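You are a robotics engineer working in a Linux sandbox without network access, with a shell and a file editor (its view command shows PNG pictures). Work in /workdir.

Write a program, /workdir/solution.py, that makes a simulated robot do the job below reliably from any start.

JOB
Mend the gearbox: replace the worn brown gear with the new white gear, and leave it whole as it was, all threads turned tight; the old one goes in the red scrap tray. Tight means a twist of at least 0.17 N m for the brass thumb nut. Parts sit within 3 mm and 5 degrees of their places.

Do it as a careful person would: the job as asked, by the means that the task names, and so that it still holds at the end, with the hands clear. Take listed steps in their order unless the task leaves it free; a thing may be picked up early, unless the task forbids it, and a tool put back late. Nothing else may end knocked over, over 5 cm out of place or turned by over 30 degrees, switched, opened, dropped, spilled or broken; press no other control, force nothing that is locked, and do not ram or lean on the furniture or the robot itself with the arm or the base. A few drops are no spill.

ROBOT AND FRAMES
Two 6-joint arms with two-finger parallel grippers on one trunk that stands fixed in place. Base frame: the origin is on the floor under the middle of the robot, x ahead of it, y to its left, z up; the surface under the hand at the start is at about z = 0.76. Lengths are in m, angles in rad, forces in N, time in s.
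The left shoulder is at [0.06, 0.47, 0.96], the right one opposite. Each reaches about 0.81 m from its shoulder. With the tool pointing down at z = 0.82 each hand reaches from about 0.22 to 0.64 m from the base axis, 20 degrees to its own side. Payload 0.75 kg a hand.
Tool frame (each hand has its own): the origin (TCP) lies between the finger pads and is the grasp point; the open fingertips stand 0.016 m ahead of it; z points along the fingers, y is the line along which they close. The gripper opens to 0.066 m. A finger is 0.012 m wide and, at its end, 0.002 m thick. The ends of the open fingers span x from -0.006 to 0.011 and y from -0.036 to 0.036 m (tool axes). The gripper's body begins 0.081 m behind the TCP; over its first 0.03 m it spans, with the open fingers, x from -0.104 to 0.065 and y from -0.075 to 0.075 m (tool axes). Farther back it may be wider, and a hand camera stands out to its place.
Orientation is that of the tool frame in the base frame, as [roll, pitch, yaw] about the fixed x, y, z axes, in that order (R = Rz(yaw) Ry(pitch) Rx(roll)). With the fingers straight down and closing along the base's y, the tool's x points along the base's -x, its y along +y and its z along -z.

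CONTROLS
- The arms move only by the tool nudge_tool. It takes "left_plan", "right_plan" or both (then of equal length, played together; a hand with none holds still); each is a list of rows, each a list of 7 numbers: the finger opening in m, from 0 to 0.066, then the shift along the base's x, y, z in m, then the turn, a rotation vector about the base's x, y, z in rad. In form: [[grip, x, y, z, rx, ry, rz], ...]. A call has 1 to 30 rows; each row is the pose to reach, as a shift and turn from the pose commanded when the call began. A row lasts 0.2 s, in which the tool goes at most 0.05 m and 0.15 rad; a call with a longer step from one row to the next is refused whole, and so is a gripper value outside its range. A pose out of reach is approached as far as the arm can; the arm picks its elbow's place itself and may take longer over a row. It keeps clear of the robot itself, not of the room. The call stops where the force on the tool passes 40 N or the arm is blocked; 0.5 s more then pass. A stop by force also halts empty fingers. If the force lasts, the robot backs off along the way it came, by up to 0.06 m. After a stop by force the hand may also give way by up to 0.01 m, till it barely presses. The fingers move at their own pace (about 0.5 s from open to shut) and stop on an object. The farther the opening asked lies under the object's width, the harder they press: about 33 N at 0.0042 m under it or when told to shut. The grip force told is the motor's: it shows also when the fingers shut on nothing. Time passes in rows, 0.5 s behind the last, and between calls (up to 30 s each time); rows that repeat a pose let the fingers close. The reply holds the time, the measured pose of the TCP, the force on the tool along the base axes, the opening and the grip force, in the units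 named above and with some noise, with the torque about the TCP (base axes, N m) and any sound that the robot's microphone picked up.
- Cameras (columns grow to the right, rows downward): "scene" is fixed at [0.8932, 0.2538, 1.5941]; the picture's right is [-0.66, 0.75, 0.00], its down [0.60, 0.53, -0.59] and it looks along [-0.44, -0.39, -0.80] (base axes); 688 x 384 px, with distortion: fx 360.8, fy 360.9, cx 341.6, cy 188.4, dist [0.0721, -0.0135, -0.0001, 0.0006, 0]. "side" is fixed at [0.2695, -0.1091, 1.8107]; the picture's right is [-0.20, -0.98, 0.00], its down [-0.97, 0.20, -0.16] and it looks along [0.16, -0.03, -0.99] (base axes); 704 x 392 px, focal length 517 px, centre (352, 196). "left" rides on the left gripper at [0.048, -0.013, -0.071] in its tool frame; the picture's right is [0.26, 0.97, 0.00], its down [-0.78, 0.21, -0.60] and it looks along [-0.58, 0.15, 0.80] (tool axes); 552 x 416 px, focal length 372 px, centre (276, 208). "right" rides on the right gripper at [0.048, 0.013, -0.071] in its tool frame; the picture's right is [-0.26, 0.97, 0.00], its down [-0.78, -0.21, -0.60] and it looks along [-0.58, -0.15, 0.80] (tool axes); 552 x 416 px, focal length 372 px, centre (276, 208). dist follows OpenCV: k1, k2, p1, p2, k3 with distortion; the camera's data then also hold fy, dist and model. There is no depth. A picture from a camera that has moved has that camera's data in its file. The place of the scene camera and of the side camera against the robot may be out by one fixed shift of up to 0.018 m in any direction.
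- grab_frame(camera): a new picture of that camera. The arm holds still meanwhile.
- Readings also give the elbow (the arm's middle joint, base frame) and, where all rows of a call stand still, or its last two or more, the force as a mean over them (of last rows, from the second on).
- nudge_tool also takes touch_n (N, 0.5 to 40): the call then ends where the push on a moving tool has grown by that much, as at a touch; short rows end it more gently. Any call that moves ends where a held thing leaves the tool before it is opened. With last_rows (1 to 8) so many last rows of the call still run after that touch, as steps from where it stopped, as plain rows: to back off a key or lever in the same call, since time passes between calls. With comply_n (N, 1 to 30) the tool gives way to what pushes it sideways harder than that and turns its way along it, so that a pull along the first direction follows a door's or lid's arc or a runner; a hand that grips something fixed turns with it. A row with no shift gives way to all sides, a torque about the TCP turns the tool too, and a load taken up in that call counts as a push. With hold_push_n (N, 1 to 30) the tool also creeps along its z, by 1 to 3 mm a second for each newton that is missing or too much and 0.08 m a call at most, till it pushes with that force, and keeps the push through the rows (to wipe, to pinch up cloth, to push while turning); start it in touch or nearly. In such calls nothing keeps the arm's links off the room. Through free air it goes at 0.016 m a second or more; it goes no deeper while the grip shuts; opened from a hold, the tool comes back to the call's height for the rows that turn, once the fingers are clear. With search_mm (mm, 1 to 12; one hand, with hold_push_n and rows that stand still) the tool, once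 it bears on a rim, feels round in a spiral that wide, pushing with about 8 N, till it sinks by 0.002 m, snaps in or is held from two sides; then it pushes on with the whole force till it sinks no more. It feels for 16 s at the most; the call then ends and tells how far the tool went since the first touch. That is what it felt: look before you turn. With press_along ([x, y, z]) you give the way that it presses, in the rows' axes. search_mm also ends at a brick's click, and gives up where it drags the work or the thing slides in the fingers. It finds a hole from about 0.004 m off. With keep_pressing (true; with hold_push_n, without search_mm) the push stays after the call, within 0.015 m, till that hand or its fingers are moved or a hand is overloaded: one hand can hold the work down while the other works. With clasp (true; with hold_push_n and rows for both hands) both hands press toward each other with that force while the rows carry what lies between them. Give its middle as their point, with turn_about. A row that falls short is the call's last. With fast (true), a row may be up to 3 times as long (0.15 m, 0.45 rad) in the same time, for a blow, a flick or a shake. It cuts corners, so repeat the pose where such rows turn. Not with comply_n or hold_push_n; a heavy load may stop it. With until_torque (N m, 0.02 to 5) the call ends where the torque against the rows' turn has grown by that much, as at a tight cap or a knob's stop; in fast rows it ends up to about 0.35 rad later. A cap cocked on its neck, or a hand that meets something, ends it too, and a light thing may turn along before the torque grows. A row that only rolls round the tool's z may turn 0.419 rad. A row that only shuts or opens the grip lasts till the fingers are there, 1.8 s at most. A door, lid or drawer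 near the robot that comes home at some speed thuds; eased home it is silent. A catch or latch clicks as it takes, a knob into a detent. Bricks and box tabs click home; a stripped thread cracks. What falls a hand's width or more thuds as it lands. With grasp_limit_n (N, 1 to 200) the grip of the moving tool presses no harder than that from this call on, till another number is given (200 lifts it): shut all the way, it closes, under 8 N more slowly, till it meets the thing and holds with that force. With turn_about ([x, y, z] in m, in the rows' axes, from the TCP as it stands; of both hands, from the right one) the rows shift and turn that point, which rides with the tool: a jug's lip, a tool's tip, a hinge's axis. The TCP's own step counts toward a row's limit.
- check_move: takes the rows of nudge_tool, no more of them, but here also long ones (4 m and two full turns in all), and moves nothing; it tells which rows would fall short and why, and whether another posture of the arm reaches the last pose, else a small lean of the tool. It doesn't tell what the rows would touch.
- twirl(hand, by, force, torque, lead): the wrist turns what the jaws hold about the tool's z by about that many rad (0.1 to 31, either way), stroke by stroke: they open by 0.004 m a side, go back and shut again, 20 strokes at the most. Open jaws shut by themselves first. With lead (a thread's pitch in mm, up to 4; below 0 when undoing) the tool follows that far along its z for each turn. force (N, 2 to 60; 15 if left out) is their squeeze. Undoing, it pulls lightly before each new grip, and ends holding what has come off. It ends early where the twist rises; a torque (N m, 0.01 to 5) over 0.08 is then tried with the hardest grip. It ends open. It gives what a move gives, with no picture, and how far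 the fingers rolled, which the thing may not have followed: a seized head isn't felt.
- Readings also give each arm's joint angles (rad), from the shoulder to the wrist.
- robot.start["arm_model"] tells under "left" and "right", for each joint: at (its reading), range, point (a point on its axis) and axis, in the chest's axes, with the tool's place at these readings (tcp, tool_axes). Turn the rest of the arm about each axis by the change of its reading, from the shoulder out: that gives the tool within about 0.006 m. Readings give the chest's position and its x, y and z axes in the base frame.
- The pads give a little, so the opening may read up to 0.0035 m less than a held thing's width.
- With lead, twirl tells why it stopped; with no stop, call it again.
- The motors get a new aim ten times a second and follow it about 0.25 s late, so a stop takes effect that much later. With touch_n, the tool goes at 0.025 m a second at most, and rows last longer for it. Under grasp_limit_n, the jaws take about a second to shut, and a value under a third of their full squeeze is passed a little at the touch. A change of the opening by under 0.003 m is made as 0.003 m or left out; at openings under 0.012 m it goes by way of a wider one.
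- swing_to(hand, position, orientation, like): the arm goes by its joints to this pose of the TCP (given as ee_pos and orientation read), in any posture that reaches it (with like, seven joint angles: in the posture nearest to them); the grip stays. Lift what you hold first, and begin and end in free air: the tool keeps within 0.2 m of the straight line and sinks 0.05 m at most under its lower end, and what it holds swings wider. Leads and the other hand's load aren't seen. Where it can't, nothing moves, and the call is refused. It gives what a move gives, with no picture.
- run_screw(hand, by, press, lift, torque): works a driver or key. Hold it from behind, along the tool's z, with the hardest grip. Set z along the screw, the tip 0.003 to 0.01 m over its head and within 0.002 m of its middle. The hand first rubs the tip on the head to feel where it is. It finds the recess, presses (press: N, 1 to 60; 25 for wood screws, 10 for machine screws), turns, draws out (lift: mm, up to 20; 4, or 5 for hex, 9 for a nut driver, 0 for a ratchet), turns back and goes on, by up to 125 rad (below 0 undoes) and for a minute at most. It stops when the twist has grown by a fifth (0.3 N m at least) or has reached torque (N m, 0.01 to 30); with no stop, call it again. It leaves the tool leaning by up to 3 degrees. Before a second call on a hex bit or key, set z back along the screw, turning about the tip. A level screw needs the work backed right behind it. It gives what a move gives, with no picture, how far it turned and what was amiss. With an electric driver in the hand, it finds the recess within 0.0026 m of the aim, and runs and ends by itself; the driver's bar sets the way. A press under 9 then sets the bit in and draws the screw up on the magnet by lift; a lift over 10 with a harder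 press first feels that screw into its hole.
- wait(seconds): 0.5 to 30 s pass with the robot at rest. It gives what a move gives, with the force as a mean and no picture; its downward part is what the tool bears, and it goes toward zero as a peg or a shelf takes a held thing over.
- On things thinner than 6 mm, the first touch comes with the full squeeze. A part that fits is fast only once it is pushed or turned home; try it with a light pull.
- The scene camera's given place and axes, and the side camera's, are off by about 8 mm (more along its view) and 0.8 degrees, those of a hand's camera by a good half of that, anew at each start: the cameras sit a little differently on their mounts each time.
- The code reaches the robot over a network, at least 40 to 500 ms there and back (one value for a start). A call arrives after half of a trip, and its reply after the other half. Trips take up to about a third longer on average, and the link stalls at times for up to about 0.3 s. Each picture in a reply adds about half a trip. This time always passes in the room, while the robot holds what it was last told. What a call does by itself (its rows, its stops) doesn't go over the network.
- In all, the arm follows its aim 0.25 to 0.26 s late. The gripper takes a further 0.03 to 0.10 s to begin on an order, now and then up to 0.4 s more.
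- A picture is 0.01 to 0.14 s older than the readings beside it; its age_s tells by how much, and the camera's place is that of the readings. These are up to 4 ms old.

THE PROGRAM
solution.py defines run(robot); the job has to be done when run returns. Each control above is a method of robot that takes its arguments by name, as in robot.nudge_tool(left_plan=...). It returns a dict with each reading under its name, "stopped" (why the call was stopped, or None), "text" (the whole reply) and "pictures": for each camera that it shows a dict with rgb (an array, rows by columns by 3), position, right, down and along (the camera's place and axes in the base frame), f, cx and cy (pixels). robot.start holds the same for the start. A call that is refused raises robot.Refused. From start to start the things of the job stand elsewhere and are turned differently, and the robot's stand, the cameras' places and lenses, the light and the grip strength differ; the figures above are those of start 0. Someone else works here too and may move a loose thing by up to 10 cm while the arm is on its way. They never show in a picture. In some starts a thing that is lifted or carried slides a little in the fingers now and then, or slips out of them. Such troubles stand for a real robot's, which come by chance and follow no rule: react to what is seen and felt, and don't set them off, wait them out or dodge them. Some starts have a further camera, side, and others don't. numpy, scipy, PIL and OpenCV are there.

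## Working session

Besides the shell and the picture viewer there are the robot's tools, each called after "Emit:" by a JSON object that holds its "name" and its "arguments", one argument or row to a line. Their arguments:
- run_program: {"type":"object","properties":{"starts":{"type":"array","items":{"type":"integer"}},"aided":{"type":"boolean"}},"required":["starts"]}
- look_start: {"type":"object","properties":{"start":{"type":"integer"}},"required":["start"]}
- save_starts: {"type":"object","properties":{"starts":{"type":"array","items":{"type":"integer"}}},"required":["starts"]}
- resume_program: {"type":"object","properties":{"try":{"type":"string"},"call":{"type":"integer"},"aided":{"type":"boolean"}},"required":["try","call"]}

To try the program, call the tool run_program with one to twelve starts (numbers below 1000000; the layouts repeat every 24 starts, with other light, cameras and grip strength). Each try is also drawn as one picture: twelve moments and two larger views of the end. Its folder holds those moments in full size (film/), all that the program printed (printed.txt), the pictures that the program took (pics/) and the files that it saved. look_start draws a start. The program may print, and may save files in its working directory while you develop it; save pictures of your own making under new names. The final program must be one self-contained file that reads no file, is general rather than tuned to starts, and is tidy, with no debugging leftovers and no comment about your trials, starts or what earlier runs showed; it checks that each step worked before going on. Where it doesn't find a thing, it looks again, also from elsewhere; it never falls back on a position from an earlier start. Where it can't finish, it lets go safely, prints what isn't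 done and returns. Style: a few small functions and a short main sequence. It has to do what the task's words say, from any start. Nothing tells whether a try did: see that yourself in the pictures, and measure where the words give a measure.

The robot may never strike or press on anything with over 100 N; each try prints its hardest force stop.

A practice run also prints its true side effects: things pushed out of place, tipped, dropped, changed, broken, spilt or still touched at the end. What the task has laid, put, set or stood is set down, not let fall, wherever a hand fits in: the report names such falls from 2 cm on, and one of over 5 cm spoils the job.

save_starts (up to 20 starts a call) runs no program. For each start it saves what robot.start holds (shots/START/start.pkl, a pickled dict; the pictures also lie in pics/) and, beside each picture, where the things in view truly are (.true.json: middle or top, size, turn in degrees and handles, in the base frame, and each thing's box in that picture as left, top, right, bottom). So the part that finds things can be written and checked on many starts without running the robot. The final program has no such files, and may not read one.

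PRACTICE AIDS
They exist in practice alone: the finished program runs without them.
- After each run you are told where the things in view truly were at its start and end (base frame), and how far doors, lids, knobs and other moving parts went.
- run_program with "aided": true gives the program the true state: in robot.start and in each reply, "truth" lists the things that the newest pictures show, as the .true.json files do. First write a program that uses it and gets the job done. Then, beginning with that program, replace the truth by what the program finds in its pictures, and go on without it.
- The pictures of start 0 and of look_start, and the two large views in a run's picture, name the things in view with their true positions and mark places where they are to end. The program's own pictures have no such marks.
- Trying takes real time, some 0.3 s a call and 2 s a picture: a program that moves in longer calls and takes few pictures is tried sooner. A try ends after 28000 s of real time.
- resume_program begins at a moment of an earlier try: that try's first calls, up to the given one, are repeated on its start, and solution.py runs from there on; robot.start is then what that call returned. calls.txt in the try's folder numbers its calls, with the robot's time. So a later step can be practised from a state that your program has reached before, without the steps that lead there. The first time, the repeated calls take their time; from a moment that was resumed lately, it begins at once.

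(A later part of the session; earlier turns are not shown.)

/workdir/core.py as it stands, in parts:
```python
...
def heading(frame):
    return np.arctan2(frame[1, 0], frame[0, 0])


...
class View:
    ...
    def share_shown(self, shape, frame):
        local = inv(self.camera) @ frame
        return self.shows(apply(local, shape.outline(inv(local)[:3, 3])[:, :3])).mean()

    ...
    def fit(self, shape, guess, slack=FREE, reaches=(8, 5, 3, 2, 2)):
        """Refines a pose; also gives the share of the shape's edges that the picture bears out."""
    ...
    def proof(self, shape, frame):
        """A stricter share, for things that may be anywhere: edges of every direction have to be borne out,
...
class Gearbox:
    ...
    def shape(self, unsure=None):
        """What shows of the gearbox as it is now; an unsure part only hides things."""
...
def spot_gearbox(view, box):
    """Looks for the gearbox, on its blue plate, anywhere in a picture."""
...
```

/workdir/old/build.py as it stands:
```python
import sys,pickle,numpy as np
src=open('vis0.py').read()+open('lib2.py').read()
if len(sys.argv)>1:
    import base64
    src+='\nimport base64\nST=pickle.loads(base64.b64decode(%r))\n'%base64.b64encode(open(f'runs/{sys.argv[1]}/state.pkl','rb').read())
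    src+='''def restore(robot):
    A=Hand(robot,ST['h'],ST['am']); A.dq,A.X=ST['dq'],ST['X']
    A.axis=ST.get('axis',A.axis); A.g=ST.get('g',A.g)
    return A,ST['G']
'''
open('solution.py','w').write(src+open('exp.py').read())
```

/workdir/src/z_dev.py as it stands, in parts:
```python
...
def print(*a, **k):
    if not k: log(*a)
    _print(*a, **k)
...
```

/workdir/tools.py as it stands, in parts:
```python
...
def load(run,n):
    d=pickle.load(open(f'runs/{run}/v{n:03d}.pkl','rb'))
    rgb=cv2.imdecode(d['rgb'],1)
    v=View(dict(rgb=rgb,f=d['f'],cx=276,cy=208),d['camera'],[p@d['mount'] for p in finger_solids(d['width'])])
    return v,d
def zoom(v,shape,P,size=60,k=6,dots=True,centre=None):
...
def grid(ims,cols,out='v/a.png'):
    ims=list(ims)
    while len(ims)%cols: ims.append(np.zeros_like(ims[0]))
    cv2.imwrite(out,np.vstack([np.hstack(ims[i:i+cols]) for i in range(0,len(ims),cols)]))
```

```bash
cd /workdir; sed -n 1,330p src/e_job.py
```

```text
# ---------------------------------------------------------------- the job

SWEEP = 5.39  # the longest roll of the wrist
TIGHT = 0.17
ON_PIN = np.array([1 * MM, 1 * MM, 5 * MM, 0.003, 0.003, 0.05])
HELD = np.array([2 * MM] * 3 + [0.004, 0.004, 0.05])
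BODY = np.array([(x, y, -81) for x in (-104, 65) for y in (-75, 75)] + [(65, 0, -62)]) * MM  # the gripper's corners
SLIDES = np.array([shift(x * MM, 0, z * MM) for x in range(-12, 13) for z in range(-12, 13)])


class Job:
    """The steps of the repair. One hand does the work; the other only brings things within its reach."""

    def __init__(self, robot):
        self.hands = [Hand(robot, "right"), Hand(robot, "left")]
        self.hands[0].other, self.hands[1].other = self.hands[::-1]
        self.box = Gearbox()
        self.chart = self.tray = None
        self.refused, self.setbacks = robot.Refused, 0
        self.blocked, self.tried = [], []  # places where nothing could be set down, and grips that failed

    @property
    def hand(self):
        return self.hands[0]

    def prepare(self):
        """Finds the gearbox, gives the work to the nearer hand and charts the table."""
        for hand in self.hands:
            hand.swing(hand.facing((0.3, 0.52 * hand.sign, 1.03)))
            hand.mount = hand.find_fingers(hand.look())[0]
        find_gearbox(self.hands, self.box)
        self.hands.sort(key=lambda hand: self.farthest_nut(hand, self.box.pose))
        calibrate(self.hand, self.box)
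        self.chart = survey(self.hand, self.box)
        self.tray = red_square(self.chart, self.chart.wood())
        if self.tray is None:
            self.tray = find_tray(self.hand, self.box, self.chart.wood(), apply(self.box.pose, (0.12, -0.15, -0.086)))

    # ------------------------------------------------------------ choosing places and grips

    def farthest_nut(self, hand, frame):
        return max(hand.radius(apply(frame, (nut.x, 0, 0))) for nut in self.box.nuts)

    def effort(self, hand, target):
        """How awkward a pose of the tool is, and whether the gripper's body comes near anything."""
        ridge = apply(inv(target), self.box.ridge())
        body = (ridge[:, 2] < -0.07) & (abs(ridge[:, 0] + 0.02) < 0.1) & (abs(ridge[:, 1]) < 0.09)
        x, y, z = untwist(inv(hand.facing(target[:3, 3])) @ target)[3:]
        lean = np.pi - tilt(target)
        return (40 * max(0, hand.stretch(target) - 0.545) + 0.15 * abs(z) + 0.5 * lean + 5 * body.any()
                + 200 * max(0, TABLE + 0.03 - apply(target, BODY)[:, 2].min())
                + 6 * max(0, lean - 0.4) * (hand is not self.hand))

    def attitude(self, part):
        """The roll and the least lean with which the hand can move a part all along its pin."""
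        top = self.box.on_pin(part, 0.02 if part.shape is NUT else 0.038)
        roll = wrap(heading(self.hand.facing(top[:3, 3]) @ DOWN) - heading(top))
        if part.shape is not NUT:
            roll = np.pi * (abs(roll) > np.pi / 2)  # the jaws go across the gearbox
        return roll, min(np.arange(-0.5, 0.01, 0.01),
                         key=lambda lean: 100 * max(0, self.hand.stretch(top @ part.grasp(roll, lean)) - REACH) - lean)

    def tool_on(self, part, z):
        """The tool's pose that grips a part at this height on its pin."""
        return self.box.on_pin(part, z) @ part.grasp(*self.attitude(part))

    def laying(self, hand, part, hold, place):
        """The easiest pose of the tool that sets a part down as nearly upright as may be, after its cost."""
        pitch = np.arctan2(hold[int(endwise(hold)), 2], -hold[2, 2])
        targets = []
        for give in {0.0} if abs(pitch) < 0.5 else {pitch - lean for lean in np.arange(-0.8, 0.81, 0.08)} | {0.0}:
            frame = inv(hold) @ (turn(x=give) if endwise(hold) else turn(y=-give))
            middle = apply(frame @ hold, (0, 0, part.top / 2))
            low = min(part.bottom(frame @ hold), lowest_tip(frame, hand.width) + 0.5 * MM)
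            if frame[2, 2] < -0.68:
                targets += [shift(*place) @ turn(z=a) @ shift(*-middle[:2], -low) @ frame for a in ROUND]
        return hand.easiest(targets, lambda target: self.effort(hand, target) + 3 * tilt(target @ hold))

    def pains(self, hand, part):
        """A cost for poses of the tool: the effort, and how much of the open fingers would touch other things."""
        solids = self.box.solids() + [planes @ inv(other.pose) for other in self.box.loose(part)
                                      for planes in other.shape.solids]
        solids += [prism(circle(14), 0, 25) @ shift(*-self.tray[:2] - np.array(wall) * MM, -TABLE) for wall in circle(60)]
        points = finger_points(part.opening, np.linspace(FINGER[1], FINGER[2], 14), 5).reshape(-1, 3)

        def cost(target):
            near = np.c_[apply(target, points), np.ones(len(points))]
            touches = sum((near @ planes.T < 4 * MM).all(1).sum() for planes in solids)
            failures = sum(norm(gap(target, tried) / ([0.03] * 3 + [0.3] * 3)) < 1 for tried in self.tried)
            return self.effort(hand, target) + 0.5 * np.sqrt(touches) + 0.08 * touches + 2 * failures

        return cost

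    def off_limits(self, points, margin):
        """Which places are on or beside the plate or the tray."""
        local = apply(inv(self.box.pose), points)[..., :2] / MM
        return ((abs(local - [77, 16]) < np.array([153, 60]) + margin / MM).all(-1)
                | (norm(points[..., :2] - self.tray[:2], axis=-1) < 0.065 + margin))

    def free_spot(self, part, helper=None):
        """A bare place on the table where a part can be set down and picked up again."""
        points, hand = self.chart.points, self.hand
        mask = self.chart.bare() & ~self.off_limits(points, 0.005)
        for other in self.box.loose(part):
            mask &= norm(points[..., :2] - other.pose[:2, 3], axis=-1) > (0.07 if other.shape is COVER else 0.025)
        for place in self.blocked:
            mask &= norm(points[..., :2] - place[:2], axis=-1) > 0.03
        spare = self.chart.room(mask) - (0.07 if part.shape is COVER else 0.025)
        ridge = norm(points[..., None, :2] - self.box.ridge()[:, :2], axis=-1).min(-1)
        cost = (30 * np.maximum(0, 0.008 - spare) - 3 * np.minimum(spare, 0.03) + 5 * np.maximum(0, 0.15 - ridge)
                + 10 * np.maximum(0, abs(hand.radius(points) - 0.39) - 0.13) + 0.3 * ridge)
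        if helper:
            cost += 4 * np.maximum(0, helper.radius(points) - 0.54)
        return points.reshape(-1, 3)[cost.argmin()]

    # ------------------------------------------------------------ looking

    def inspect(self, unsure=None):
        """Makes sure where the gearbox is, from well above it."""
        hand, box = self.hand, self.box
        hand.opening = 0.066
        view = hand.look_at(box.pose[:3, 3], 0.2)
        found, share = view.track(box.shape(unsure), box.pose, UPRIGHT, 80)
        if share > (0.45 if norm(gap(box.pose, found)[:3]) < 5 * MM else 0.58):
            box.stand_at(found)
        else:
            find_gearbox([hand], box, [box.pose[:3, 3]])

    def sighted(self, view, unsure=None):
        if not sight(view, self.box, unsure):
            raise Setback("the gearbox is not where it was")
        return self.box.pose

    def check_hold(self, hand, view):
        """Measures how the held part sits in the fingers, tells whether it could, and screens the part off."""
        shape, guess = hand.part.shape, hand.tool @ hand.hold
        found, share = view.fit(shape, guess, HELD, (4, 3, 2, 2))
        merit = share + 0.06
        for angle in sorted(np.arange(-13, 14) * 0.06, key=abs) if share < 0.8 else ():
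            if abs(angle) > 0.37 and share > 0.55:
                break
            guesses = hand.tool @ SLIDES @ shift(z=0.012) @ turn(y=angle) @ shift(z=-0.012) @ hand.hold
            fit = view.fit(shape, view.choose(shape, guesses)[0], HELD, (4, 3, 2, 2))
            if fit[1] - 0.3 * min(abs(angle), 0.4) > merit:
                (found, share), merit = fit, fit[1] - 0.3 * min(abs(angle), 0.4)
        if share > 0.45:
            hand.hold = inv(hand.tool) @ found
        local = inv(hand.mount) @ hand.hold
        view.blinds = view.blinds + [planes @ inv(local) - [0, 0, 0, 2.5 * MM] for planes in shape.solids]
        return share > 0.45

    def on_its_pin(self, part, view, heights):
        """Looks for a part on its pin near these heights, and notes how high it is."""
        sight(view, self.box, part)
        seat = self.box.on_pin(part, 0)
        slack = ON_PIN * [2, 1, 1, 1, 10, 1] if part.shape is COVER else ON_PIN
        found, share = view.match(part.shape, [seat @ shift(z=z) for z in heights], 4, slack)
        place = apply(inv(seat), found[:3, 3])
        log("   ON PIN", part.name, place / MM, "%.2f tilt %.1f" % (share, np.degrees(tilt(found))))
        if share < (0.6 if part.shape is COVER else 0.5) or norm(place[:2]) > 3 * MM:
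            return False
        part.z = apply(inv(seat) @ found, part.foot)[2]
        return True

    def locate(self, part):
        """Finds out where a part has got to."""
        hand = self.hand
        if part.fitted:
            part.pose = self.box.on_pin(part, part.z)
        part.fitted = True
        with suppress(Unfinished):  # a fallen cover may hide the gearbox
            self.inspect(part)
        hand.travel(shift(z=0.07 if part.shape is COVER else 0.03) @ self.tool_on(part, 0.02))
        part.fitted = self.on_its_pin(part, hand.look(), np.arange(part.seat, part.tip, 3 * MM))
        if not part.fitted:
            self.stage(part)

    def search(self, part):
        """Looks for a loose part, first where it was last seen, and makes sure of it from nearer."""
        places = [] if part.pose is None else around(at_height(part.pose, TABLE)[:3, 3], 0.1)
        places += sorted(((x, y + (0.08 * row + 0.05 * self.setbacks) % 0.16, TABLE)
                          for row, x in enumerate((0.3, 0.42, 0.54)) for y in np.arange(-0.72, 0.6, 0.16)),
                         key=lambda place: norm(place - apply(self.box.pose, (-0.22, -0.08, 0))))
        for place in places:
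            hand = nearest(self.hands, place) if self.hand.radius(place) > 0.6 else self.hand
            hand.opening, pains = 0.066, self.pains(hand, part)
            first, share = spot_part(hand.look_at(place, 0.27), self.box, part)
            if share > 0.4:
                distance = min((0.15, 0.2, 0.25)[part.shape is COVER:],
                               key=lambda far: 10 * far + pains(hand.viewpoint(first[:3, 3], far - 0.02)))
                hand.opening = part.opening
                found, again = spot_part(hand.look_at(first[:3, 3], distance), self.box, part)
                if again > max(0.38, 0.88 - share) and norm(found[:2, 3] - first[:2, 3]) < 0.04:
                    part.pose = found
                    return
        raise Setback(f"the {part.name} can't be found")

    # ------------------------------------------------------------ taking and laying down

    def close_in(self, hand, part, measure, target):
        """Brings the open fingers around a part; measure(view) gives the pose wanted."""
        hand.opening = part.opening
        hand.travel(target @ shift(z=-0.05))
        self.descend(hand, part, measure, target)

    def descend(self, hand, part, measure, target):
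        hover = shift(z=-0.022)
        if part.shape is NUT and part.fitted:
            hand.swing(target @ shift(z=-0.05))
        target = hand.servo(measure(hand.look()) @ hover, lambda: measure(hand.look()) @ hover, 1.5 * MM, 3 * MM)
        target = target @ inv(hover)
        for leeway in np.array([2, 3, 4]) * MM:
            hand.line(target)
            miss = gap(hand.tool, target)
            if norm(miss[:2]) < leeway + 1 * MM and -leeway < miss[2] < leeway + 1.5 * MM:
                return
            if miss[2] < -8 * MM:
                break
        raise Setback(f"the fingers don't get around the {part.name}")

    def seize(self, hand, part, found):
        """Shuts the fingers, which sets the part square between them."""
        hand.grip(0)
        hold = inv(hand.tool) @ found
        if not -3 * MM < hand.width - (part.top if endwise(hold) else part.width) < (0.024 if part.tumbled else 3 * MM):
            raise Setback(f"the fingers missed the {part.name}")
        square = np.cross(hold[:3, 2], hold[:3, 2] * ([0, 1, 0] if endwise(hold) else [1, 0, 1]))
        hold[:3, :3] = turn(*square)[:3, :3] @ hold[:3, :3]
        hold[1, 3] = -hold[1, 2] * part.top / 2
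        hand.part, hand.hold = part, hold
        self.check_hold(hand, hand.look())

    def let_go(self, hand):
        part, part.pose = hand.part, hand.tool @ hand.hold
        hand.part = None
        hand.grip(min(0.066, part.opening + (0 if part.fitted else 0.01)))
        return part

    def pick(self, hand, part, target, slack):
        def measure(view):
            found, share = view.track(part.shape, part.pose, slack, 50)
            if share < 0.45:
                raise Setback(f"the {part.name} is not where it was")
            part.pose = level(found) if slack is UPRIGHT else found
            spin = 0 if part.shape is COVER else heading(inv(planned) @ part.pose)
            return part.pose @ turn(z=-spin) @ inv(planned) @ target

        planned = part.pose
        self.tried.append(target)
        self.close_in(hand, part, measure, target)
        self.seize(hand, part, part.pose)
        self.tried.pop()
        unhook = part.pose[:2, 2] * 0.01 * (part.shape is COVER)
        hand.line(shift(*unhook, 0.02) @ hand.tool)

    def set_down(self, hand, place):
        """Lowers the held part until it bears on something, lets it go, and tells whether it stands upright."""
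        part = hand.part
        place = place + [0, 0, self.box.height - BOX_TOP if hand is self.hand else 8 * MM]
        hand.travel(shift(z=0.028) @ self.laying(hand, part, hand.hold, place)[1])
        self.check_hold(hand, hand.look())
        target = self.laying(hand, part, hand.hold, place)[1]
        hand.line(target)
        hand.press(1, 5)
        if hand.tool[2, 3] > target[2, 3] + 0.009:
            self.blocked.append(place)
            raise Setback(f"something is in the {part.name}'s way")
        self.let_go(hand)
        if endwise(hand.hold):  # the part leans on the lower finger till the hand stands straight
            hand.line(level(hand.tool @ DOWN) @ DOWN)
        hand.line(hand.tool @ shift(z=-0.04))
        found, share = hand.look().track(part.shape, level(part.pose))
        upright = share > 0.45 and tilt(part.pose) < 0.15
        part.pose = level(found if upright else part.pose)
        return upright

    def handy(self, part):
        place = part.pose[:3, 3]
        return tilt(part.pose) < 0.15 and self.hand.radius(place) < 0.535 and not self.off_limits(place, 0.012)

    def stage(self, part):
        """Finds a loose part and moves it, in several goes if it has tumbled, till it stands handy."""
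        for _ in range(6):
            self.search(part)
            if self.handy(part):
                return
            options = []
            for hand in self.hands:
                spot, pains = self.free_spot(part, None if hand is self.hand else hand), self.pains(hand, part)
                for lean in np.arange(-3.1, 3.11, 0.1) if part.tumbled else np.arange(-0.6, 0.61, 0.15):
                    if part.grips(lean):
                        cost, target = hand.easiest(part.grips(lean), pains)
                        end = self.laying(hand, part, inv(target) @ part.pose, spot)[0]
                        options.append((cost + end + abs(lean) * (not part.tumbled), hand, target, spot))
            cost, hand, target, spot = min(options, key=lambda option: option[0], default=(np.inf, None, None, None))
            log("   PLAN %.2f" % cost, hand and hand.side, "tilt %.0f" % np.degrees(tilt(part.pose)), hand and np.degrees(np.pi - tilt(target)), hand and np.degrees(hand.inverse(target)))
            if cost > 16:
                raise Setback(f"the fingers can't get at the {part.name}")
            self.pick(hand, part, target, FREE)
            if self.set_down(hand, spot) and self.handy(part):
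                return
        raise Setback(f"the {part.name} doesn't stand up")

    def fetch(self, part):
        """Gets a part into the working hand, from the gearbox or from the table."""
        if part.fitted:
            self.unscrew(part) if part.shape is NUT else self.pull_off(part)
            return
        roll, lean = self.attitude(part)
        deeper = shift(z=-2.5 * MM * (part.shape is NUT))
        targets = [part.pose @ deeper @ part.grasp(a, lean) for a in ([roll] if part.shape is COVER else ROUND)]
        self.pick(self.hand, part, self.hand.easiest(targets, self.pains(self.hand, part))[1], UPRIGHT)

    # ------------------------------------------------------------ taking apart

    def close_in_on_pin(self, part):
        def measure(view):
            self.sighted(view, None if part.z == part.seat else part)
            return self.tool_on(part, part.z)

        self.inspect(part)
        self.close_in(self.hand, part, measure, self.tool_on(part, part.z))

    def pull_off(self, part):
        hand = self.hand
        self.close_in_on_pin(part)
        self.seize(hand, part, self.box.on_pin(part, part.z))
        part.fitted, part.pose = False, self.box.on_pin(part, part.z)
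```

```bash
cd /workdir; sed -n 330,600p src/e_job.py; cat src/z_dev.py; cat build.py lg.sh sb.sh
```

```text
        part.fitted, part.pose = False, self.box.on_pin(part, part.z)
        for _ in range(3):
            hand.line(self.over_pin(part, 0.038))
            if self.height(part) > 0.033:
                return
        raise Setback(f"the {part.name} doesn't come off")

    def centre_on(self, nut, roll):
        """Measures a nut's height, rolls the open fingers about it and brings them back if they have strayed."""
        def measure(view):
            if not self.on_its_pin(nut, view, nut.z + np.array([0, -1.5, 1.5]) * MM):
                raise Setback("the thumb nut is not on its stud")
            return self.tool_on(nut, nut.z)

        hand = self.hand
        hand.grip(nut.opening)
        for _ in range(3):
            if hand.axis is not None:
                hand.relax()
                hand.roll_to(0)
                target = measure(hand.look()) @ turn(z=roll)
                hand.roll_to(roll)
                for _ in range(3):
                    miss = gap(hand.tool, target)
                    log("   NUT %.2f" % (nut.z / MM), miss[:3] / MM, np.degrees(miss[3:]))
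                    if norm(miss[:2]) < 3 * MM and abs(miss[2]) < 3 * MM:
                        return
                    if norm(miss[:2]) > 7 * MM:
                        break
                    hand.line(target)
                    hand.relax()
            hand.line(shift(z=0.025) @ hand.tool)
            self.descend(hand, nut, measure, self.tool_on(nut, nut.z))
        raise Setback("the fingers don't get around the thumb nut")

    def stroke(self, angle, squeeze, pace=0.415, **options):
        """Grips and turns; tells whether the twist ended the turn."""
        hand, rows = self.hand, self.hand.rolling(angle, pace)
        stop = hand.send([STILL] + rows + rows[-1:] * 2, [0] * (len(rows) + 3), grasp_limit_n=squeeze, **options)
        return "torque grew" in (stop or "")

    def unscrew(self, nut):
        self.close_in_on_pin(nut)
        self.centre_on(nut, 0.55)
        self.stroke(-1.1, 200, 0.2)
        for _ in range(14):
            self.centre_on(nut, SWEEP / 2)
            self.stroke(-SWEEP, 15)
            if nut.z > 4.8 * MM and self.lift_nut(nut):
                return
        raise Setback("the thumb nut doesn't come off")

    def lift_nut(self, nut):
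        """Tries with a light pull whether the gripped nut is free, and takes it off if so."""
        hand, start = self.hand, self.hand.tool
        hand.grip(0)
        for rise in (0.008, 0.014):
            hand.line(shift(z=rise) @ start)
            if hand.tool[2, 3] < start[2, 3] + rise - 0.004:
                return False
        self.seize(hand, nut, hand.tool @ inv(start) @ self.box.on_pin(nut, 6.4 * MM))
        nut.fitted, nut.pose = False, level(hand.tool @ hand.hold)
        return True

    def take_off(self, part):
        if part.fitted:
            self.fetch(part)
            self.set_down(self.hand, self.free_spot(part))

    def in_tray(self, part):
        self.hand.opening = 0.066
        self.tray = find_tray(self.hand, self.box, self.chart.wood(), self.tray)
        return not part.fitted and norm(part.pose[:2, 3] - self.tray[:2]) < 0.04

    def scrap(self, part):
        if not self.in_tray(part):
            self.fetch(part)
            self.set_down(self.hand, np.r_[self.tray[:2], TABLE + 0.004])
            if not self.in_tray(part):
                raise Setback("the worn gear is not in the tray")

    # ------------------------------------------------------------ putting together

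    def over_pin(self, part, z):
        """The tool's pose that has the held part on its pin's axis, at a height in the gearbox."""
        frame, hold = self.box.on_pin(part, z), self.hand.hold
        if part.shape is not COVER:
            frame = frame @ turn(z=heading(self.tool_on(part, z)) - heading(frame @ inv(hold)))
        return frame @ inv(hold)

    def height(self, part):
        return apply(inv(self.box.pose) @ self.hand.tool @ self.hand.hold, part.foot)[2]

    def thread_on(self, part):
        """Gets the held part's bore over the tip of its pin."""
        hand, hover = self.hand, part.tip + 3.5 * MM

        def measure():
            view = hand.look()
            if not self.check_hold(hand, view) or apply(hand.hold, (0, 0, part.top))[2] > 11.5 * MM:
                raise Setback(f"the {part.name} sits badly in the fingers")
            if part.shape is not COVER:
                self.sighted(view)
            return self.over_pin(part, hover)

        hand.travel(hand.raised(self.over_pin(part, 0.05)))
        for _ in range(3):
            hand.settle(shift(z=0.012) @ measure())
            hand.servo(measure(), measure, 0.6 * MM, 1.5 * MM, again=True)
            hand.line(self.over_pin(part, part.tip - 7 * MM), step=0.002)
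            if self.height(part) > part.tip - 2.5 * MM:
                hand.send([STILL] * 2, hold_push_n=5, search_mm=5)
            off = norm(gap(hand.tool, self.over_pin(part, 0))[:2])
            if self.height(part) < part.tip - 2.5 * MM and off < 3 * MM:
                return
            hand.line(self.over_pin(part, part.tip + 0.018))
        raise Setback(f"the {part.name} doesn't go on")

    def press_home(self, part):
        """Lowers the held part onto its seat. A gear is turned a little till its teeth mesh, and
        the cover is drawn away from the motor, whose sleeve would catch its rim."""
        for k, wiggle in enumerate((0, 0.06, -0.06, 0.12)):
            target = self.over_pin(part, part.seat - 2 * MM)
            if part.shape is COVER:
                seat = self.box.on_pin(part, part.seat)
                target = seat @ shift(-(2 + k) * MM) @ turn(y=0.015 * (1 + k % 2)) @ inv(seat) @ target
                self.hand.line(shift(z=0.014) @ target)
            self.hand.line(target @ turn(z=0 if part.shape is COVER else wiggle))
            if self.height(part) < part.seat + (4.5 if part.shape is KNOB else 2) * MM:
                return
        raise Setback(f"the {part.name} doesn't go home")

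    def snapped(self):
        return "snap" in self.hand.heard.rpartition("pop")[2]

    def snap_on(self):
        for force in (22, 26, 30):
            if not self.snapped():
                self.hand.press(force, 10)
                self.hand.press(1, 6)
        if not self.snapped():
            raise Setback("the knob doesn't snap on")

    def screw_on(self, nut):
        before = np.inf
        for _ in range(14):
            self.centre_on(nut, -SWEEP / 2)
            if nut.z < 2.4 * MM:
                return self.tighten(nut)
            push = dict(hold_push_n=2, press_along=[0, 0, -1]) if nut.z > max(5 * MM, before - 0.3 * MM) else {}
            before = nut.z
            self.stroke(SWEEP, 15, **push)
        raise Setback("the thumb nut doesn't run down")

    def tighten(self, nut):
        """Turns with the hardest grip until more than a tight nut's twist has stopped the wrist twice, then nips up."""
        stops = 0
        for _ in range(18):
            angle, pace, torque = ((2.6, 0.1, 1.15), (0.7, 0.05, 1.15), (0.3, 0.04, 1.7))[stops]
            self.centre_on(nut, -angle / 2)
            stopped = self.stroke(angle, 200, pace, until_torque=torque * TIGHT)
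            log("   TIGHTEN", stops, stopped, "%.2f" % (self.hand.roll + angle / 2))
            if stops == 2:
                return self.hand.grip(nut.opening)
            stops += stopped
        raise Setback("the thumb nut doesn't get tight")

    def put_on(self, part):
        hand = self.hand
        if part.fitted:
            self.close_in_on_pin(part)
            if part.shape is not NUT:
                self.seize(hand, part, self.box.on_pin(part, part.z))
        else:
            if part.shape is COVER:
                hand.travel(hand.raised(self.tool_on(part, 0.03)))
                self.sighted(hand.look())
            self.fetch(part)
            self.thread_on(part)
        if part.shape is not NUT:
            self.press_home(part)
        if part.shape is KNOB:
            self.snap_on()
        part.fitted = True
        if hand.part:
            part.z = self.height(part)
            self.let_go(hand)
        if part.shape is NUT:
            self.screw_on(part)
        hand.line(shift(z=0.04) @ hand.tool)
        if not self.on_its_pin(part, hand.look(), [part.seat]) or part.z > part.seat + (3.5 if part.shape is GEAR else 2.4) * MM:
            raise Setback(f"the {part.name} is not in its place")
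        part.z = part.seat

    def withdraw(self):
        for hand in self.hands:
            hand.rest()

    # ------------------------------------------------------------ when things go wrong

    def free_hands(self):
        """Lays down what the hands hold and takes them up from the work."""
        for hand in self.hands:
            if hand.part:
                try:
                    hand.send([STILL])
                    hand.line(shift(z=0.02) @ hand.tool)
                    hand.line(hand.raised(hand.tool))
                except Setback:  # it has slipped out, or is caught on something
                    self.let_go(hand)
            if hand.part:
                hand.part.fitted = False
                self.set_down(hand, self.free_spot(hand.part, None if hand is self.hand else hand))
            elif not hand.resting:
                hand.grip(min(0.066, max(0.036, hand.width + 0.01)))
                hand.line(hand.tool @ shift(z=-0.04))

    def attempt(self, step, *parts):
        """Does a step; after a setback it clears up, finds the part anew and has another go."""
        for go in range(6):
            try:
                if go:
                    self.free_hands()
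                    for part in parts if step != self.stage else ():
                        self.locate(part)
                return step(*parts)
            except (Setback, self.refused) as trouble:
                reason, self.setbacks = str(trouble), self.setbacks + 1
                print(f"Setback: {reason}")
        raise Unfinished(reason)

    def give_up(self):
        for step in (self.free_hands, self.withdraw):
            try:
                step()
            except (Setback, self.refused) as trouble:
                print(f"Setback: {trouble}")


def steps(job):
    box = job.box
    off = [box.knob, *box.nuts, box.cover, box.collar]
    return ([(job.prepare,), (job.stage, box.new)]
            + [(job.take_off, part) for part in off] + [(job.scrap, box.worn)]
            + [(job.put_on, part) for part in [box.new] + off[::-1]] + [(job.withdraw,)])


def run(robot):
    job = Job(robot)
    to_do = steps(job)
    try:
        while to_do:
            job.attempt(*to_do[0])
            to_do.pop(0)
        print("The gearbox is mended.")
    except Unfinished as reason:
        names = [" ".join([step.__name__.replace("_", " ")] + [part.name for part in parts]) for step, *parts in to_do]
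        print(f"Stopped because {reason}. Not done: {', '.join(names)}.")
        job.give_up()


# ================= DEV WRAPPER =================
import pickle, time, traceback, sys, base64
np.set_printoptions(precision=2, suppress=True, linewidth=170)
LOG = open('log.txt', 'w', buffering=1)
ST = dict(calls=0, pics=0, t=0.0, job=None, truth=None)
def log(*a): print('[%d p%d t%.0f]' % (ST['calls'], ST['pics'], ST['t']), *a, file=LOG)
_print = print
def print(*a, **k):
    if not k: log(*a)
    _print(*a, **k)
class Spy:
    def __init__(s, robot): s.robot = robot; s.start = robot.start; s.Refused = robot.Refused
    def __getattr__(s, name):
        def call(**kw):
            r = getattr(s.robot, name)(**kw); ST['calls'] += 1; ST['t'] = r.get('time', ST['t'])
            if name == 'grab_frame': ST['truth'] = r.get('truth')
            if r.get('stopped'): log('      STOP', r['stopped'][:150])
            snd = [l for l in r.get('text', '').split('\n') if 'sound' in l or 'heard' in l]
            if snd: log('      SOUND', snd, [(k, v) for k, v in r.items() if 'heard' in k or 'sound' in k])
            return r
        return call
def state(h):
    job = ST['job']; T = h.tool; inbox = job.box.pose is not None and norm(T[:2, 3] - job.box.pose[:2, 3]) < .075
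    L = inv(job.box.pose) @ T if inbox else T
    return '%s %s %s z%s F%s w%.1f' % (h.side[0], 'G' if inbox else 'W', np.round(L[:3, 3] * 1000, 1), np.round(np.degrees(L[:2, 2]), 1), h.reading('force'), h.width * 1000)
def trace(cls, name, show):
    f = getattr(cls, name)
    def g(s, *a, **k):
        r = f(s, *a, **k); m = show(s, r, *a, **k)
        if m: log(m)
        return r
    setattr(cls, name, g)
for n in ('line', 'settle'): trace(Hand, n, lambda s, r, T, *a, n=n, **k: '    %s miss %s %s' % (n, np.round(-gap(s.tool, T)[:3] * 1000, 1), state(s)))
trace(Hand, 'grip', lambda s, r, *a, **k: '    grip ' + state(s) + ' ff %.1f' % s.reading('finger_force'))
trace(Hand, 'send', lambda s, r, *a, **k: k and k != dict(grasp_limit_n=200) and '    send %s %s M%s q6 %.2f' % (k, state(s), s.reading('torque'), s.roll))
_check = Job.check_hold
def check_hold(s, h, v):
    DEPTH[0] += 1
    try: ok = _check(s, h, v)
    finally: DEPTH[0] -= 1
    b = v.blinds; v.blinds = b[:2]; v.fit(h.part.shape, h.tool @ h.hold, HELD / 10, (2,)); v.blinds = b
    return ok
Job.check_hold = check_hold
trace(Job, 'check_hold', lambda s, r, h, v: '    hold %s tilt %s' % (h.hold[:3, 3] * 1000, np.degrees(h.hold[:2, 2])))
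trace(Job, 'free_spot', lambda s, r, part, *a: '  spot %s %s' % (part.name, r * 1000))
_look = Hand.look
def look(s):
    v = _look(s); ST['pics'] += 1; v.number = ST['pics']; v.marks = []
    job = ST['job']
    pickle.dump(dict(rgb=cv2.imencode('.png', v.rgb)[1], f=v.focal, camera=v.camera, tool=s.tool, mount=s.mount, width=s.width, side=s.side, truth=ST['truth'],
                     box=job.box.pose, fitted=[p.fitted for p in job.box.parts], part=s.part and s.part.name, hold=s.hold, call=ST['calls'], reply={k: x for k, x in s.reply.items() if k not in ('pictures', 'text', 'truth')}), open('v%03d.pkl' % v.number, 'wb'))
    return v
Hand.look = look
MOVES = []
_line = Hand.line
def line(s, T, *a, **k):
    d = dict(side=s.side, q0=s.joints, f0=s.reading('force'), m0=s.reading('torque'), want=s.inverse(T), part=s.part and s.part.name, fitted=s.part and s.part.fitted, call=ST['calls'], model=s.model)
    r = _line(s, T, *a, **k); MOVES.append(dict(d, q1=s.joints, f1=s.reading('force'), m1=s.reading('torque'))); pickle.dump(MOVES, open('moves.pkl', 'wb'))
    return r
Hand.line = line
DEPTH = [0]
def shape_name(shape): return {id(globals()[k]): k for k in ('GEAR', 'COLLAR', 'NUT', 'KNOB', 'COVER')}.get(id(shape), 'box' if shape.posts else 'fingers')
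def overlay(v, shape, P, share):
    if not hasattr(v, 'im'): v.im = cv2.resize(v.rgb[:, :, ::-1], None, fx=1.5, fy=1.5, interpolation=cv2.INTER_CUBIC); v.n = 0
    for u in v.edges(shape, inv(v.camera) @ P)[1]: cv2.circle(v.im, tuple((((u + .5) * 1.5 - .5) * 16).astype(int)), 12, (0, 255, 0) if share > .55 else (255, 0, 255), -1, cv2.LINE_AA, 4)
    v.n += 1; cv2.putText(v.im, '%s %.2f' % (shape_name(shape), share), (5, 610 - 22 * v.n), 0, .7, (0, 255, 255), 2); cv2.imwrite('o%03d.jpg' % v.number, v.im)
def outer(name):
    f = getattr(View, name)
    def g(s, shape, *a, **k):
        DEPTH[0] += 1
        try: r = f(s, shape, *a, **k)
        finally: DEPTH[0] -= 1
        if not DEPTH[0]:
            overlay(s, shape, *r); log('      %s %s %.2f at %s tilt %.1f yaw %.1f' % (name, shape_name(shape), r[1], np.round(r[0][:3, 3] * 1000, 1), np.degrees(tilt(r[0])), np.degrees(heading(r[0]))))
        return r
    setattr(View, name, g)
for n in ('fit', 'match', 'track'): outer(n)
_spot = spot_part
def spot_part(v, box, part):
    DEPTH[0] += 1
    try: r = _spot(v, box, part)
    finally: DEPTH[0] -= 1
    if r[0] is not None: overlay(v, part.shape, *r); log('      spot %s %.2f at %s tilt %.1f' % (part.name, r[1], np.round(r[0][:3, 3] * 1000, 1), np.degrees(tilt(r[0]))))
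    return r
_sight = sight
def sight(v, box, unsure=None):
    DEPTH[0] += 1
    try: r = _sight(v, box, unsure)
    finally: DEPTH[0] -= 1
    DEPTH[0] += 1; s = v.fit(box.shape(unsure), box.pose, UPRIGHT * [.01, .01, .01, 1, 1, .01], (2,))[1]; DEPTH[0] -= 1
    overlay(v, box.shape(unsure), box.pose, s); log('      track box %.2f at %s yaw %.1f %s' % (s, np.round(box.pose[:3, 3] * 1000, 1), np.degrees(heading(box.pose)), '' if r else 'UNSURE'))
    return r
_search = Job.search
def search(s, part):
    _search(s, part); log('   FOUND', part.name, part.pose[:3, 3] * 1000, 'tilt %.0f' % np.degrees(tilt(part.pose)), 'G', apply(inv(s.box.pose), part.pose[:3, 3]) * 1000)
Job.search = search
def chart_picture(job):
    c = job.chart
    with np.errstate(all='ignore'): im = np.nan_to_num(np.nanmedian(c.layers, 0)).clip(0, 255).astype(np.uint8)[:, :, ::-1].copy()
    for b in cv2.findContours(c.bare(), cv2.RETR_LIST, cv2.CHAIN_APPROX_NONE)[0]: im[b[:, 0, 1], b[:, 0, 0]] = (0, 255, 0)
    for P in [job.box.pose]: im[c.cell(apply(P, contour(PLATE, 0)[:, :3]))] = (255, 255, 0)
    for p in [p.pose[:3, 3] for p in job.box.parts if p.pose is not None and not p.fitted] + [job.tray]: cv2.circle(im, tuple(int(k) for k in c.cell(p)[::-1]), 4, (255, 0, 255), 1)
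    cv2.imwrite('chart.png', im[::-1, ::-1])
def dump(job, k):
    hs = [(h.robot, h.reply) for h in job.hands]
    def plain(o): return {a: b for a, b in o.__dict__.items() if a not in ('robot', 'reply', 'shape', 'part', 'other')}
    pickle.dump(dict(step=k, calls=ST['calls'], hands=[dict(plain(h), part=h.part and job.box.parts.index(h.part)) for h in job.hands], parts=[plain(p) for p in job.box.parts], box=job.box.pose,
                     job={a: b for a, b in job.__dict__.items() if a not in ('hands', 'box', 'chart', 'refused')}, chart=job.chart and job.chart.layers.astype(np.float16)), open('state%02d.pkl' % k, 'wb'))
def restore(robot, d):
    robot.start = dict(robot.start, arm_model={h['side']: h['model'] for h in d['hands']})
    job = Job(robot); job.hands.sort(key=lambda h: h.side != d['hands'][0]['side'])
    for p, x in zip(job.box.parts, d['parts']): p.pose, p.fitted, p.z = x['pose'], x['fitted'], x.get('z', p.z)
    for h, x in zip(job.hands, d['hands']): h.__dict__.update(x); h.part = None if x['part'] is None else job.box.parts[x['part']]
    job.box.stand_at(d['box']); job.__dict__.update(d['job'])
    if d['chart'] is not None: job.chart = Chart(); job.chart.layers = d['chart'].astype(np.float32)
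    ST['calls'] = d['calls']
    return job
def run(robot):
    import warnings; warnings.simplefilter('ignore'); cv2.setNumThreads(1)
    robot = Spy(robot); t0 = time.time()
    job = restore(robot, RESUME) if RESUME else Job(robot); ST['job'] = job
    try:
        for k, (step, *parts) in enumerate(steps(job)):
            if k < (RESUME['step'] if RESUME else 0): continue
            if k >= LAST: break
            dump(job, k); log('STEP', k, step.__name__, *[p.name for p in parts], 'real %.0f cpu %.0f' % (time.time() - t0, time.process_time()))
            (job.attempt if hasattr(job, 'attempt') else lambda f, *a: f(*a))(step, *parts)
            if job.chart: chart_picture(job)
            if k < 2: log('  offsets', np.degrees(job.hand.offsets), 'mount', job.hand.mount[:3, 3] * 1000, 'box', job.box.pose[:3, 3] * 1000, np.degrees(heading(job.box.pose)), 'tray', job.tray)
        print('DONE real %.0f' % (time.time() - t0))
    except Exception as e:
        log(traceback.format_exc()); print('FAILED in step', k, repr(e))
        if isinstance(e, Unfinished): job.give_up()
import sys,pickle,base64,zlib,glob,argparse
p=argparse.ArgumentParser(); p.add_argument('--final',action='store_true'); p.add_argument('--resume'); p.add_argument('--last',type=int,default=99); p.add_argument('--extra'); a=p.parse_args()
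src=''.join(open(f).read() for f in sorted(glob.glob('src/[a-y]_*.py')))
open('core.py','w').write(src)
if not a.final:
    src+=open('src/z_dev.py').read()+f'\nLAST={a.last}\nRESUME=None\n'
    if a.resume:
        raw=open(a.resume,'rb').read(); print('resume at call',pickle.loads(raw)['calls'])
        src+='import zlib\nRESUME=pickle.loads(zlib.decompress(base64.b64decode(%r)))\n'%base64.b64encode(zlib.compress(raw))
    if a.extra: src+=open(a.extra).read()
open('solution.py','w').write(src)
#!/bin/bash
# lg.sh run from-pattern [lines]
sed -n "/$2/,\$p" runs/$1/log.txt | grep -v "fingers 0\|^  File\|^    [a-z~^(]\|Traceback" | cut -c1-165 | head -${3:-60}
#!/bin/bash
# sb.sh run n-th-setback lines-before lines-after
n=$(grep -n "Setback:\|FAILED" runs/$1/log.txt | grep -v run_path | sed -n "${2}p" | cut -d: -f1)
sed -n "$((n-${3:-14})),$((n+${4:-0}))p" runs/$1/log.txt | grep -v "^ \|Trace" | sed 's/  */ /g; s/ tilt / t/; s/ yaw / y/' | cut -c1-150
```

```bash
cd /workdir; head -40 runs/031_start52/log.txt | cut -c1-160; ls runs/031_start52 | head -50
```

```text
[0 p0 t0] STEP 0 prepare real 0 cpu 0
[0 p0 t0] DROPS {10, 5, 6}
[2 p1 t2]       match fingers 0.93 at [ 299.1 -517.2 1030.8] tilt 179.3 yaw 169.0
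[2 p1 t2]       fit fingers 0.93 at [ 299.1 -517.2 1030.8] tilt 179.4 yaw 169.0
[4 p2 t4]       match fingers 0.95 at [ 309.5  518.  1025.9] tilt 179.2 yaw -168.6
[4 p2 t4]       fit fingers 0.95 at [ 309.5  518.  1025.9] tilt 179.2 yaw -168.6
[9 p4 t14]       match box 0.09 at [409.5 221.2 870.3] tilt 1.7 yaw -15.0
[9 p4 t14]       match box 0.15 at [412.9 217.7 857.5] tilt 2.2 yaw -11.0
[9 p4 t14]       match box 0.15 at [409.9 210.3 862.8] tilt 1.6 yaw -3.5
[9 p4 t14]       match box 0.22 at [449.1 119.5 858.7] tilt 3.3 yaw 75.8
[9 p4 t14]       match box 0.21 at [454.4 149.2 859.3] tilt 2.2 yaw 82.6
[9 p4 t14]       match box 0.34 at [461.6 164.5 849.5] tilt 1.1 yaw 89.9
[9 p4 t14]       match box 0.27 at [502.5 193.7 846.6] tilt 2.2 yaw 161.3
[9 p4 t14]       match box 0.25 at [504.3 200.8 844.7] tilt 3.7 yaw 171.1
[9 p4 t14]       match box 0.10 at [499.8 200.4 864.3] tilt 1.8 yaw 175.6
[9 p4 t14]       match box 0.13 at [461.8 253.  865.7] tilt 1.8 yaw -104.1
[9 p4 t14]       match box 0.15 at [454.  253.  868.3] tilt 1.7 yaw -98.2
[9 p4 t14]       match box 0.14 at [451.9 254.3 865. ] tilt 2.0 yaw -92.5
[11 p5 t17]       match box 0.16 at [445.4 259.8 867.2] tilt 1.1 yaw -94.5
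[11 p5 t17]       match box 0.23 at [448.1 258.5 864. ] tilt 3.5 yaw -90.2
[11 p5 t17]       match box 0.16 at [430.9 244.4 871.2] tilt 2.8 yaw -81.9
[11 p5 t17]       match box 0.13 at [403.7 214.9 857.6] tilt 2.1 yaw -6.8
[11 p5 t17]       match box 0.14 at [401.5 212.6 858.8] tilt 2.8 yaw 0.2
[11 p5 t17]       match box 0.19 at [397.6 135.3 871. ] tilt 1.9 yaw 6.9
[11 p5 t17]       match box 0.21 at [448.5 103.3 864.4] tilt 3.2 yaw 83.3
[11 p5 t17]       match box 0.59 at [461.4 163.4 842.1] tilt 2.2 yaw 93.8
[11 p5 t17]       match box 0.59 at [461.4 163.4 842.1] tilt 2.2 yaw 93.8
[11 p5 t17]       match box 0.20 at [500.4 160.2 869.2] tilt 1.2 yaw 172.1
[11 p5 t17]       match box 0.27 at [463.8 216.3 830.1] tilt 3.2 yaw -175.7
[11 p5 t17]       match box 0.18 at [467.1 216.6 831.7] tilt 2.7 yaw -173.7
[13 p6 t20]       match box 0.16 at [450.8 257.  860.7] tilt 2.1 yaw -93.7
[13 p6 t20]       match box 0.22 at [446.1 258.6 867.8] tilt 4.6 yaw -89.7
[13 p6 t20]       match box 0.10 at [431.6 240.9 869.8] tilt 1.4 yaw -81.8
[13 p6 t20]       match box 0.15 at [405.7 216.  855.1] tilt 2.5 yaw -7.1
[13 p6 t20]       match box 0.15 at [403.4 211.3 858.4] tilt 2.2 yaw -0.9
[13 p6 t20]       match box 0.13 at [393.7 139.4 872.1] tilt 2.8 yaw 6.6
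[13 p6 t20]       match box 0.28 at [455.8 160.8 841.6] tilt 0.6 yaw 85.4
[13 p6 t20]       match box 0.59 at [461.  161.8 842.4] tilt 2.2 yaw 93.8
[13 p6 t20]       match box 0.59 at [461.  161.8 842.4] tilt 2.2 yaw 93.8
[13 p6 t20]       match box 0.18 at [498.1 158.7 870.7] tilt 2.4 yaw 174.2
calls.txt
film
film.png
log.txt
moves.pkl
o001.jpg
o002.jpg
o004.jpg
o005.jpg
o006.jpg
o009.jpg
o010.jpg
o011.jpg
o012.jpg
o013.jpg
o014.jpg
pics
printed.txt
solution.py
state00.pkl
v001.pkl
v002.pkl
v003.pkl
v004.pkl
v005.pkl
v006.pkl
v007.pkl
v008.pkl
v009.pkl
v010.pkl
v011.pkl
v012.pkl
v013.pkl
v014.pkl
v015.pkl
v016.pkl
v017.pkl
v018.pkl
v019.pkl
v020.pkl
```

```bash
cd /workdir; grep "match box" runs/031_start52/log.txt | awk '{k=$2; if($6>m[k]) m[k]=$6} END{for(k in m) print k, m[k]}' | sort -V; python -c "
from tools import *
v,d=load('031_start52',6)
import cv2
cv2.imwrite('v/a.png',cv2.resize(v.rgb[:,:,::-1],None,fx=2,fy=2,interpolation=cv2.INTER_CUBIC))
"; cat tools.py
```

```text
p4 0.34
p5 0.59
p6 0.59
p9 0.72
p10 0.31
p11 0.33
p12 0.41
p13 0.63
p14 0.60
import pickle,cv2,numpy as np
from core import *
np.set_printoptions(precision=2,suppress=True,linewidth=170)
def load(run,n):
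    d=pickle.load(open(f'runs/{run}/v{n:03d}.pkl','rb'))
    rgb=cv2.imdecode(d['rgb'],1)
    v=View(dict(rgb=rgb,f=d['f'],cx=276,cy=208),d['camera'],[p@d['mount'] for p in finger_solids(d['width'])])
    return v,d
def zoom(v,shape,P,size=60,k=6,dots=True,centre=None):
    c=v.pixel(apply(inv(v.camera)@P,np.array([centre if centre is not None else (0,0,0.01)])))[0].astype(int)
    pad=np.pad(v.rgb,((200,200),(200,200),(0,0)))
    im=pad[c[1]-size+200:c[1]+size+200,c[0]-size+200:c[0]+size+200,::-1]
    im=cv2.resize(im,None,fx=k,fy=k,interpolation=cv2.INTER_CUBIC)
    if dots:
        pts,spot,normal=v.edges(shape,inv(v.camera)@P)
        found,trust=v.nearest_edges(spot,normal,2)
        good=(abs(((found-spot)*normal).sum(1))<0.8)&(trust>0.3)
        for u,g in zip(spot,good): cv2.circle(im,tuple((((u-c+size+.5)*k-.5)*16).astype(int)),24,(0,200,0) if g else (255,0,255),-1,cv2.LINE_AA,4)
    return im
def grid(ims,cols,out='v/a.png'):
    ims=list(ims)
    while len(ims)%cols: ims.append(np.zeros_like(ims[0]))
    cv2.imwrite(out,np.vstack([np.hstack(ims[i:i+cols]) for i in range(0,len(ims),cols)]))
```

View /workdir/v/a.png

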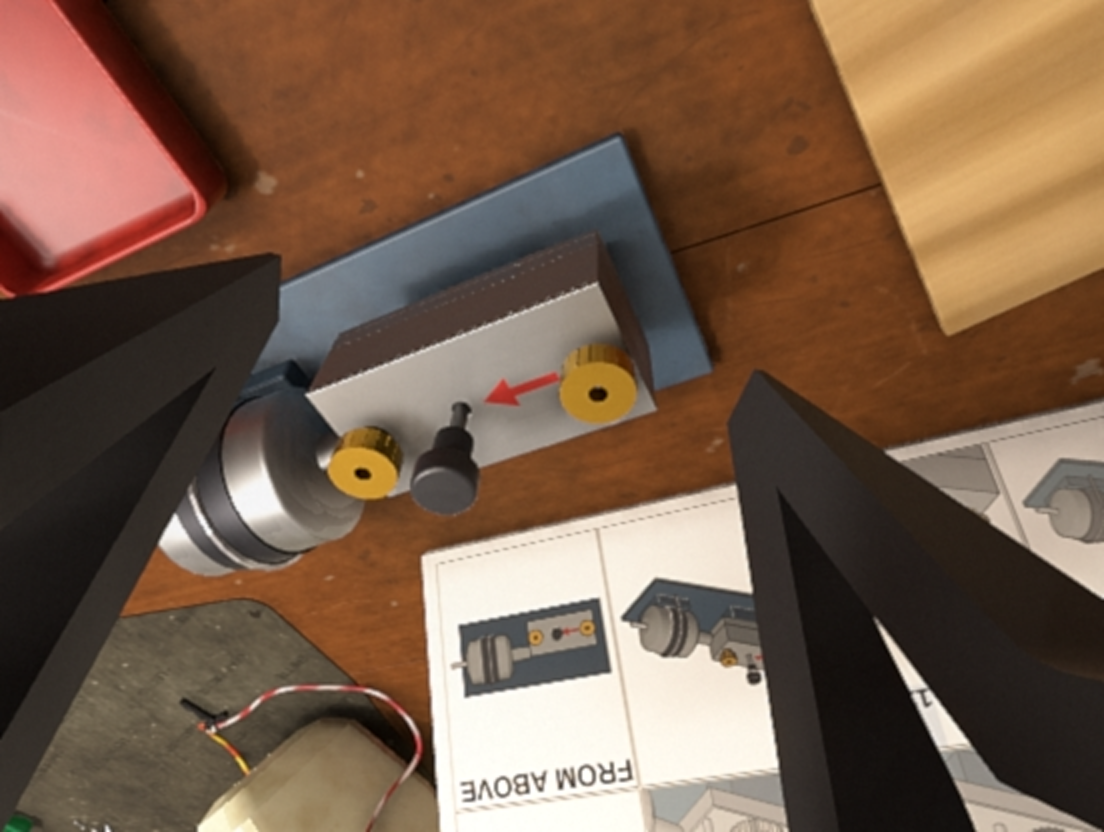

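```bash
cd /workdir; python build.py --final >/dev/null; cat > /tmp/g.py <<'E'
import sys; sys.path.insert(0,'/workdir')
from tools import *
box=Gearbox()
ims=[]
for n in (5,6,9,13):
    v,d=load('031_start52',n)
    P,s=spot_gearbox(v,box)
    print(n,s,P[:3,3]*1000,np.degrees(heading(P)),v.share_shown(box.shape(),P),v.fit(box.shape(),P)[1],v.proof(box.shape(),P))
    ims.append(zoom(v,box.shape(),P,size=130,k=3))
grid(ims,2)
print([ (t['name'],t.get('middle'),t.get('turn')) for t in d['truth']][:8] if d['truth'] else None)
E
python /tmp/g.py
```

```text
5 0.5932203389830508 [461.44 163.44 842.14] 93.81860553551321 0.9758812615955473 0.5951035781544256 0.5644983233726397
6 0.5916030534351145 [460.99 161.83 842.39] 93.76735643262585 0.9593345656192237 0.5896946564885496 0.5525399339007476
9 0.2990625 [493.6   55.   796.84] -177.95090313395747 0.5863970588235294 0.32926829268292684 0.22432836093405428
13 0.6257425742574257 [461.55 163.58 844.36] 93.85815511923528 0.9433962264150944 0.6237623762376238 0.5577651004117045
[('motor on its service plate', None, None), ('new white gear', None, None), ('gearbox cover', None, None), ('brass thumb nut', None, None), ('brass thumb nut', None, None), ('pull knob', None, None), ('red scrap tray', None, None), ('red scrap tray', None, None)]
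```

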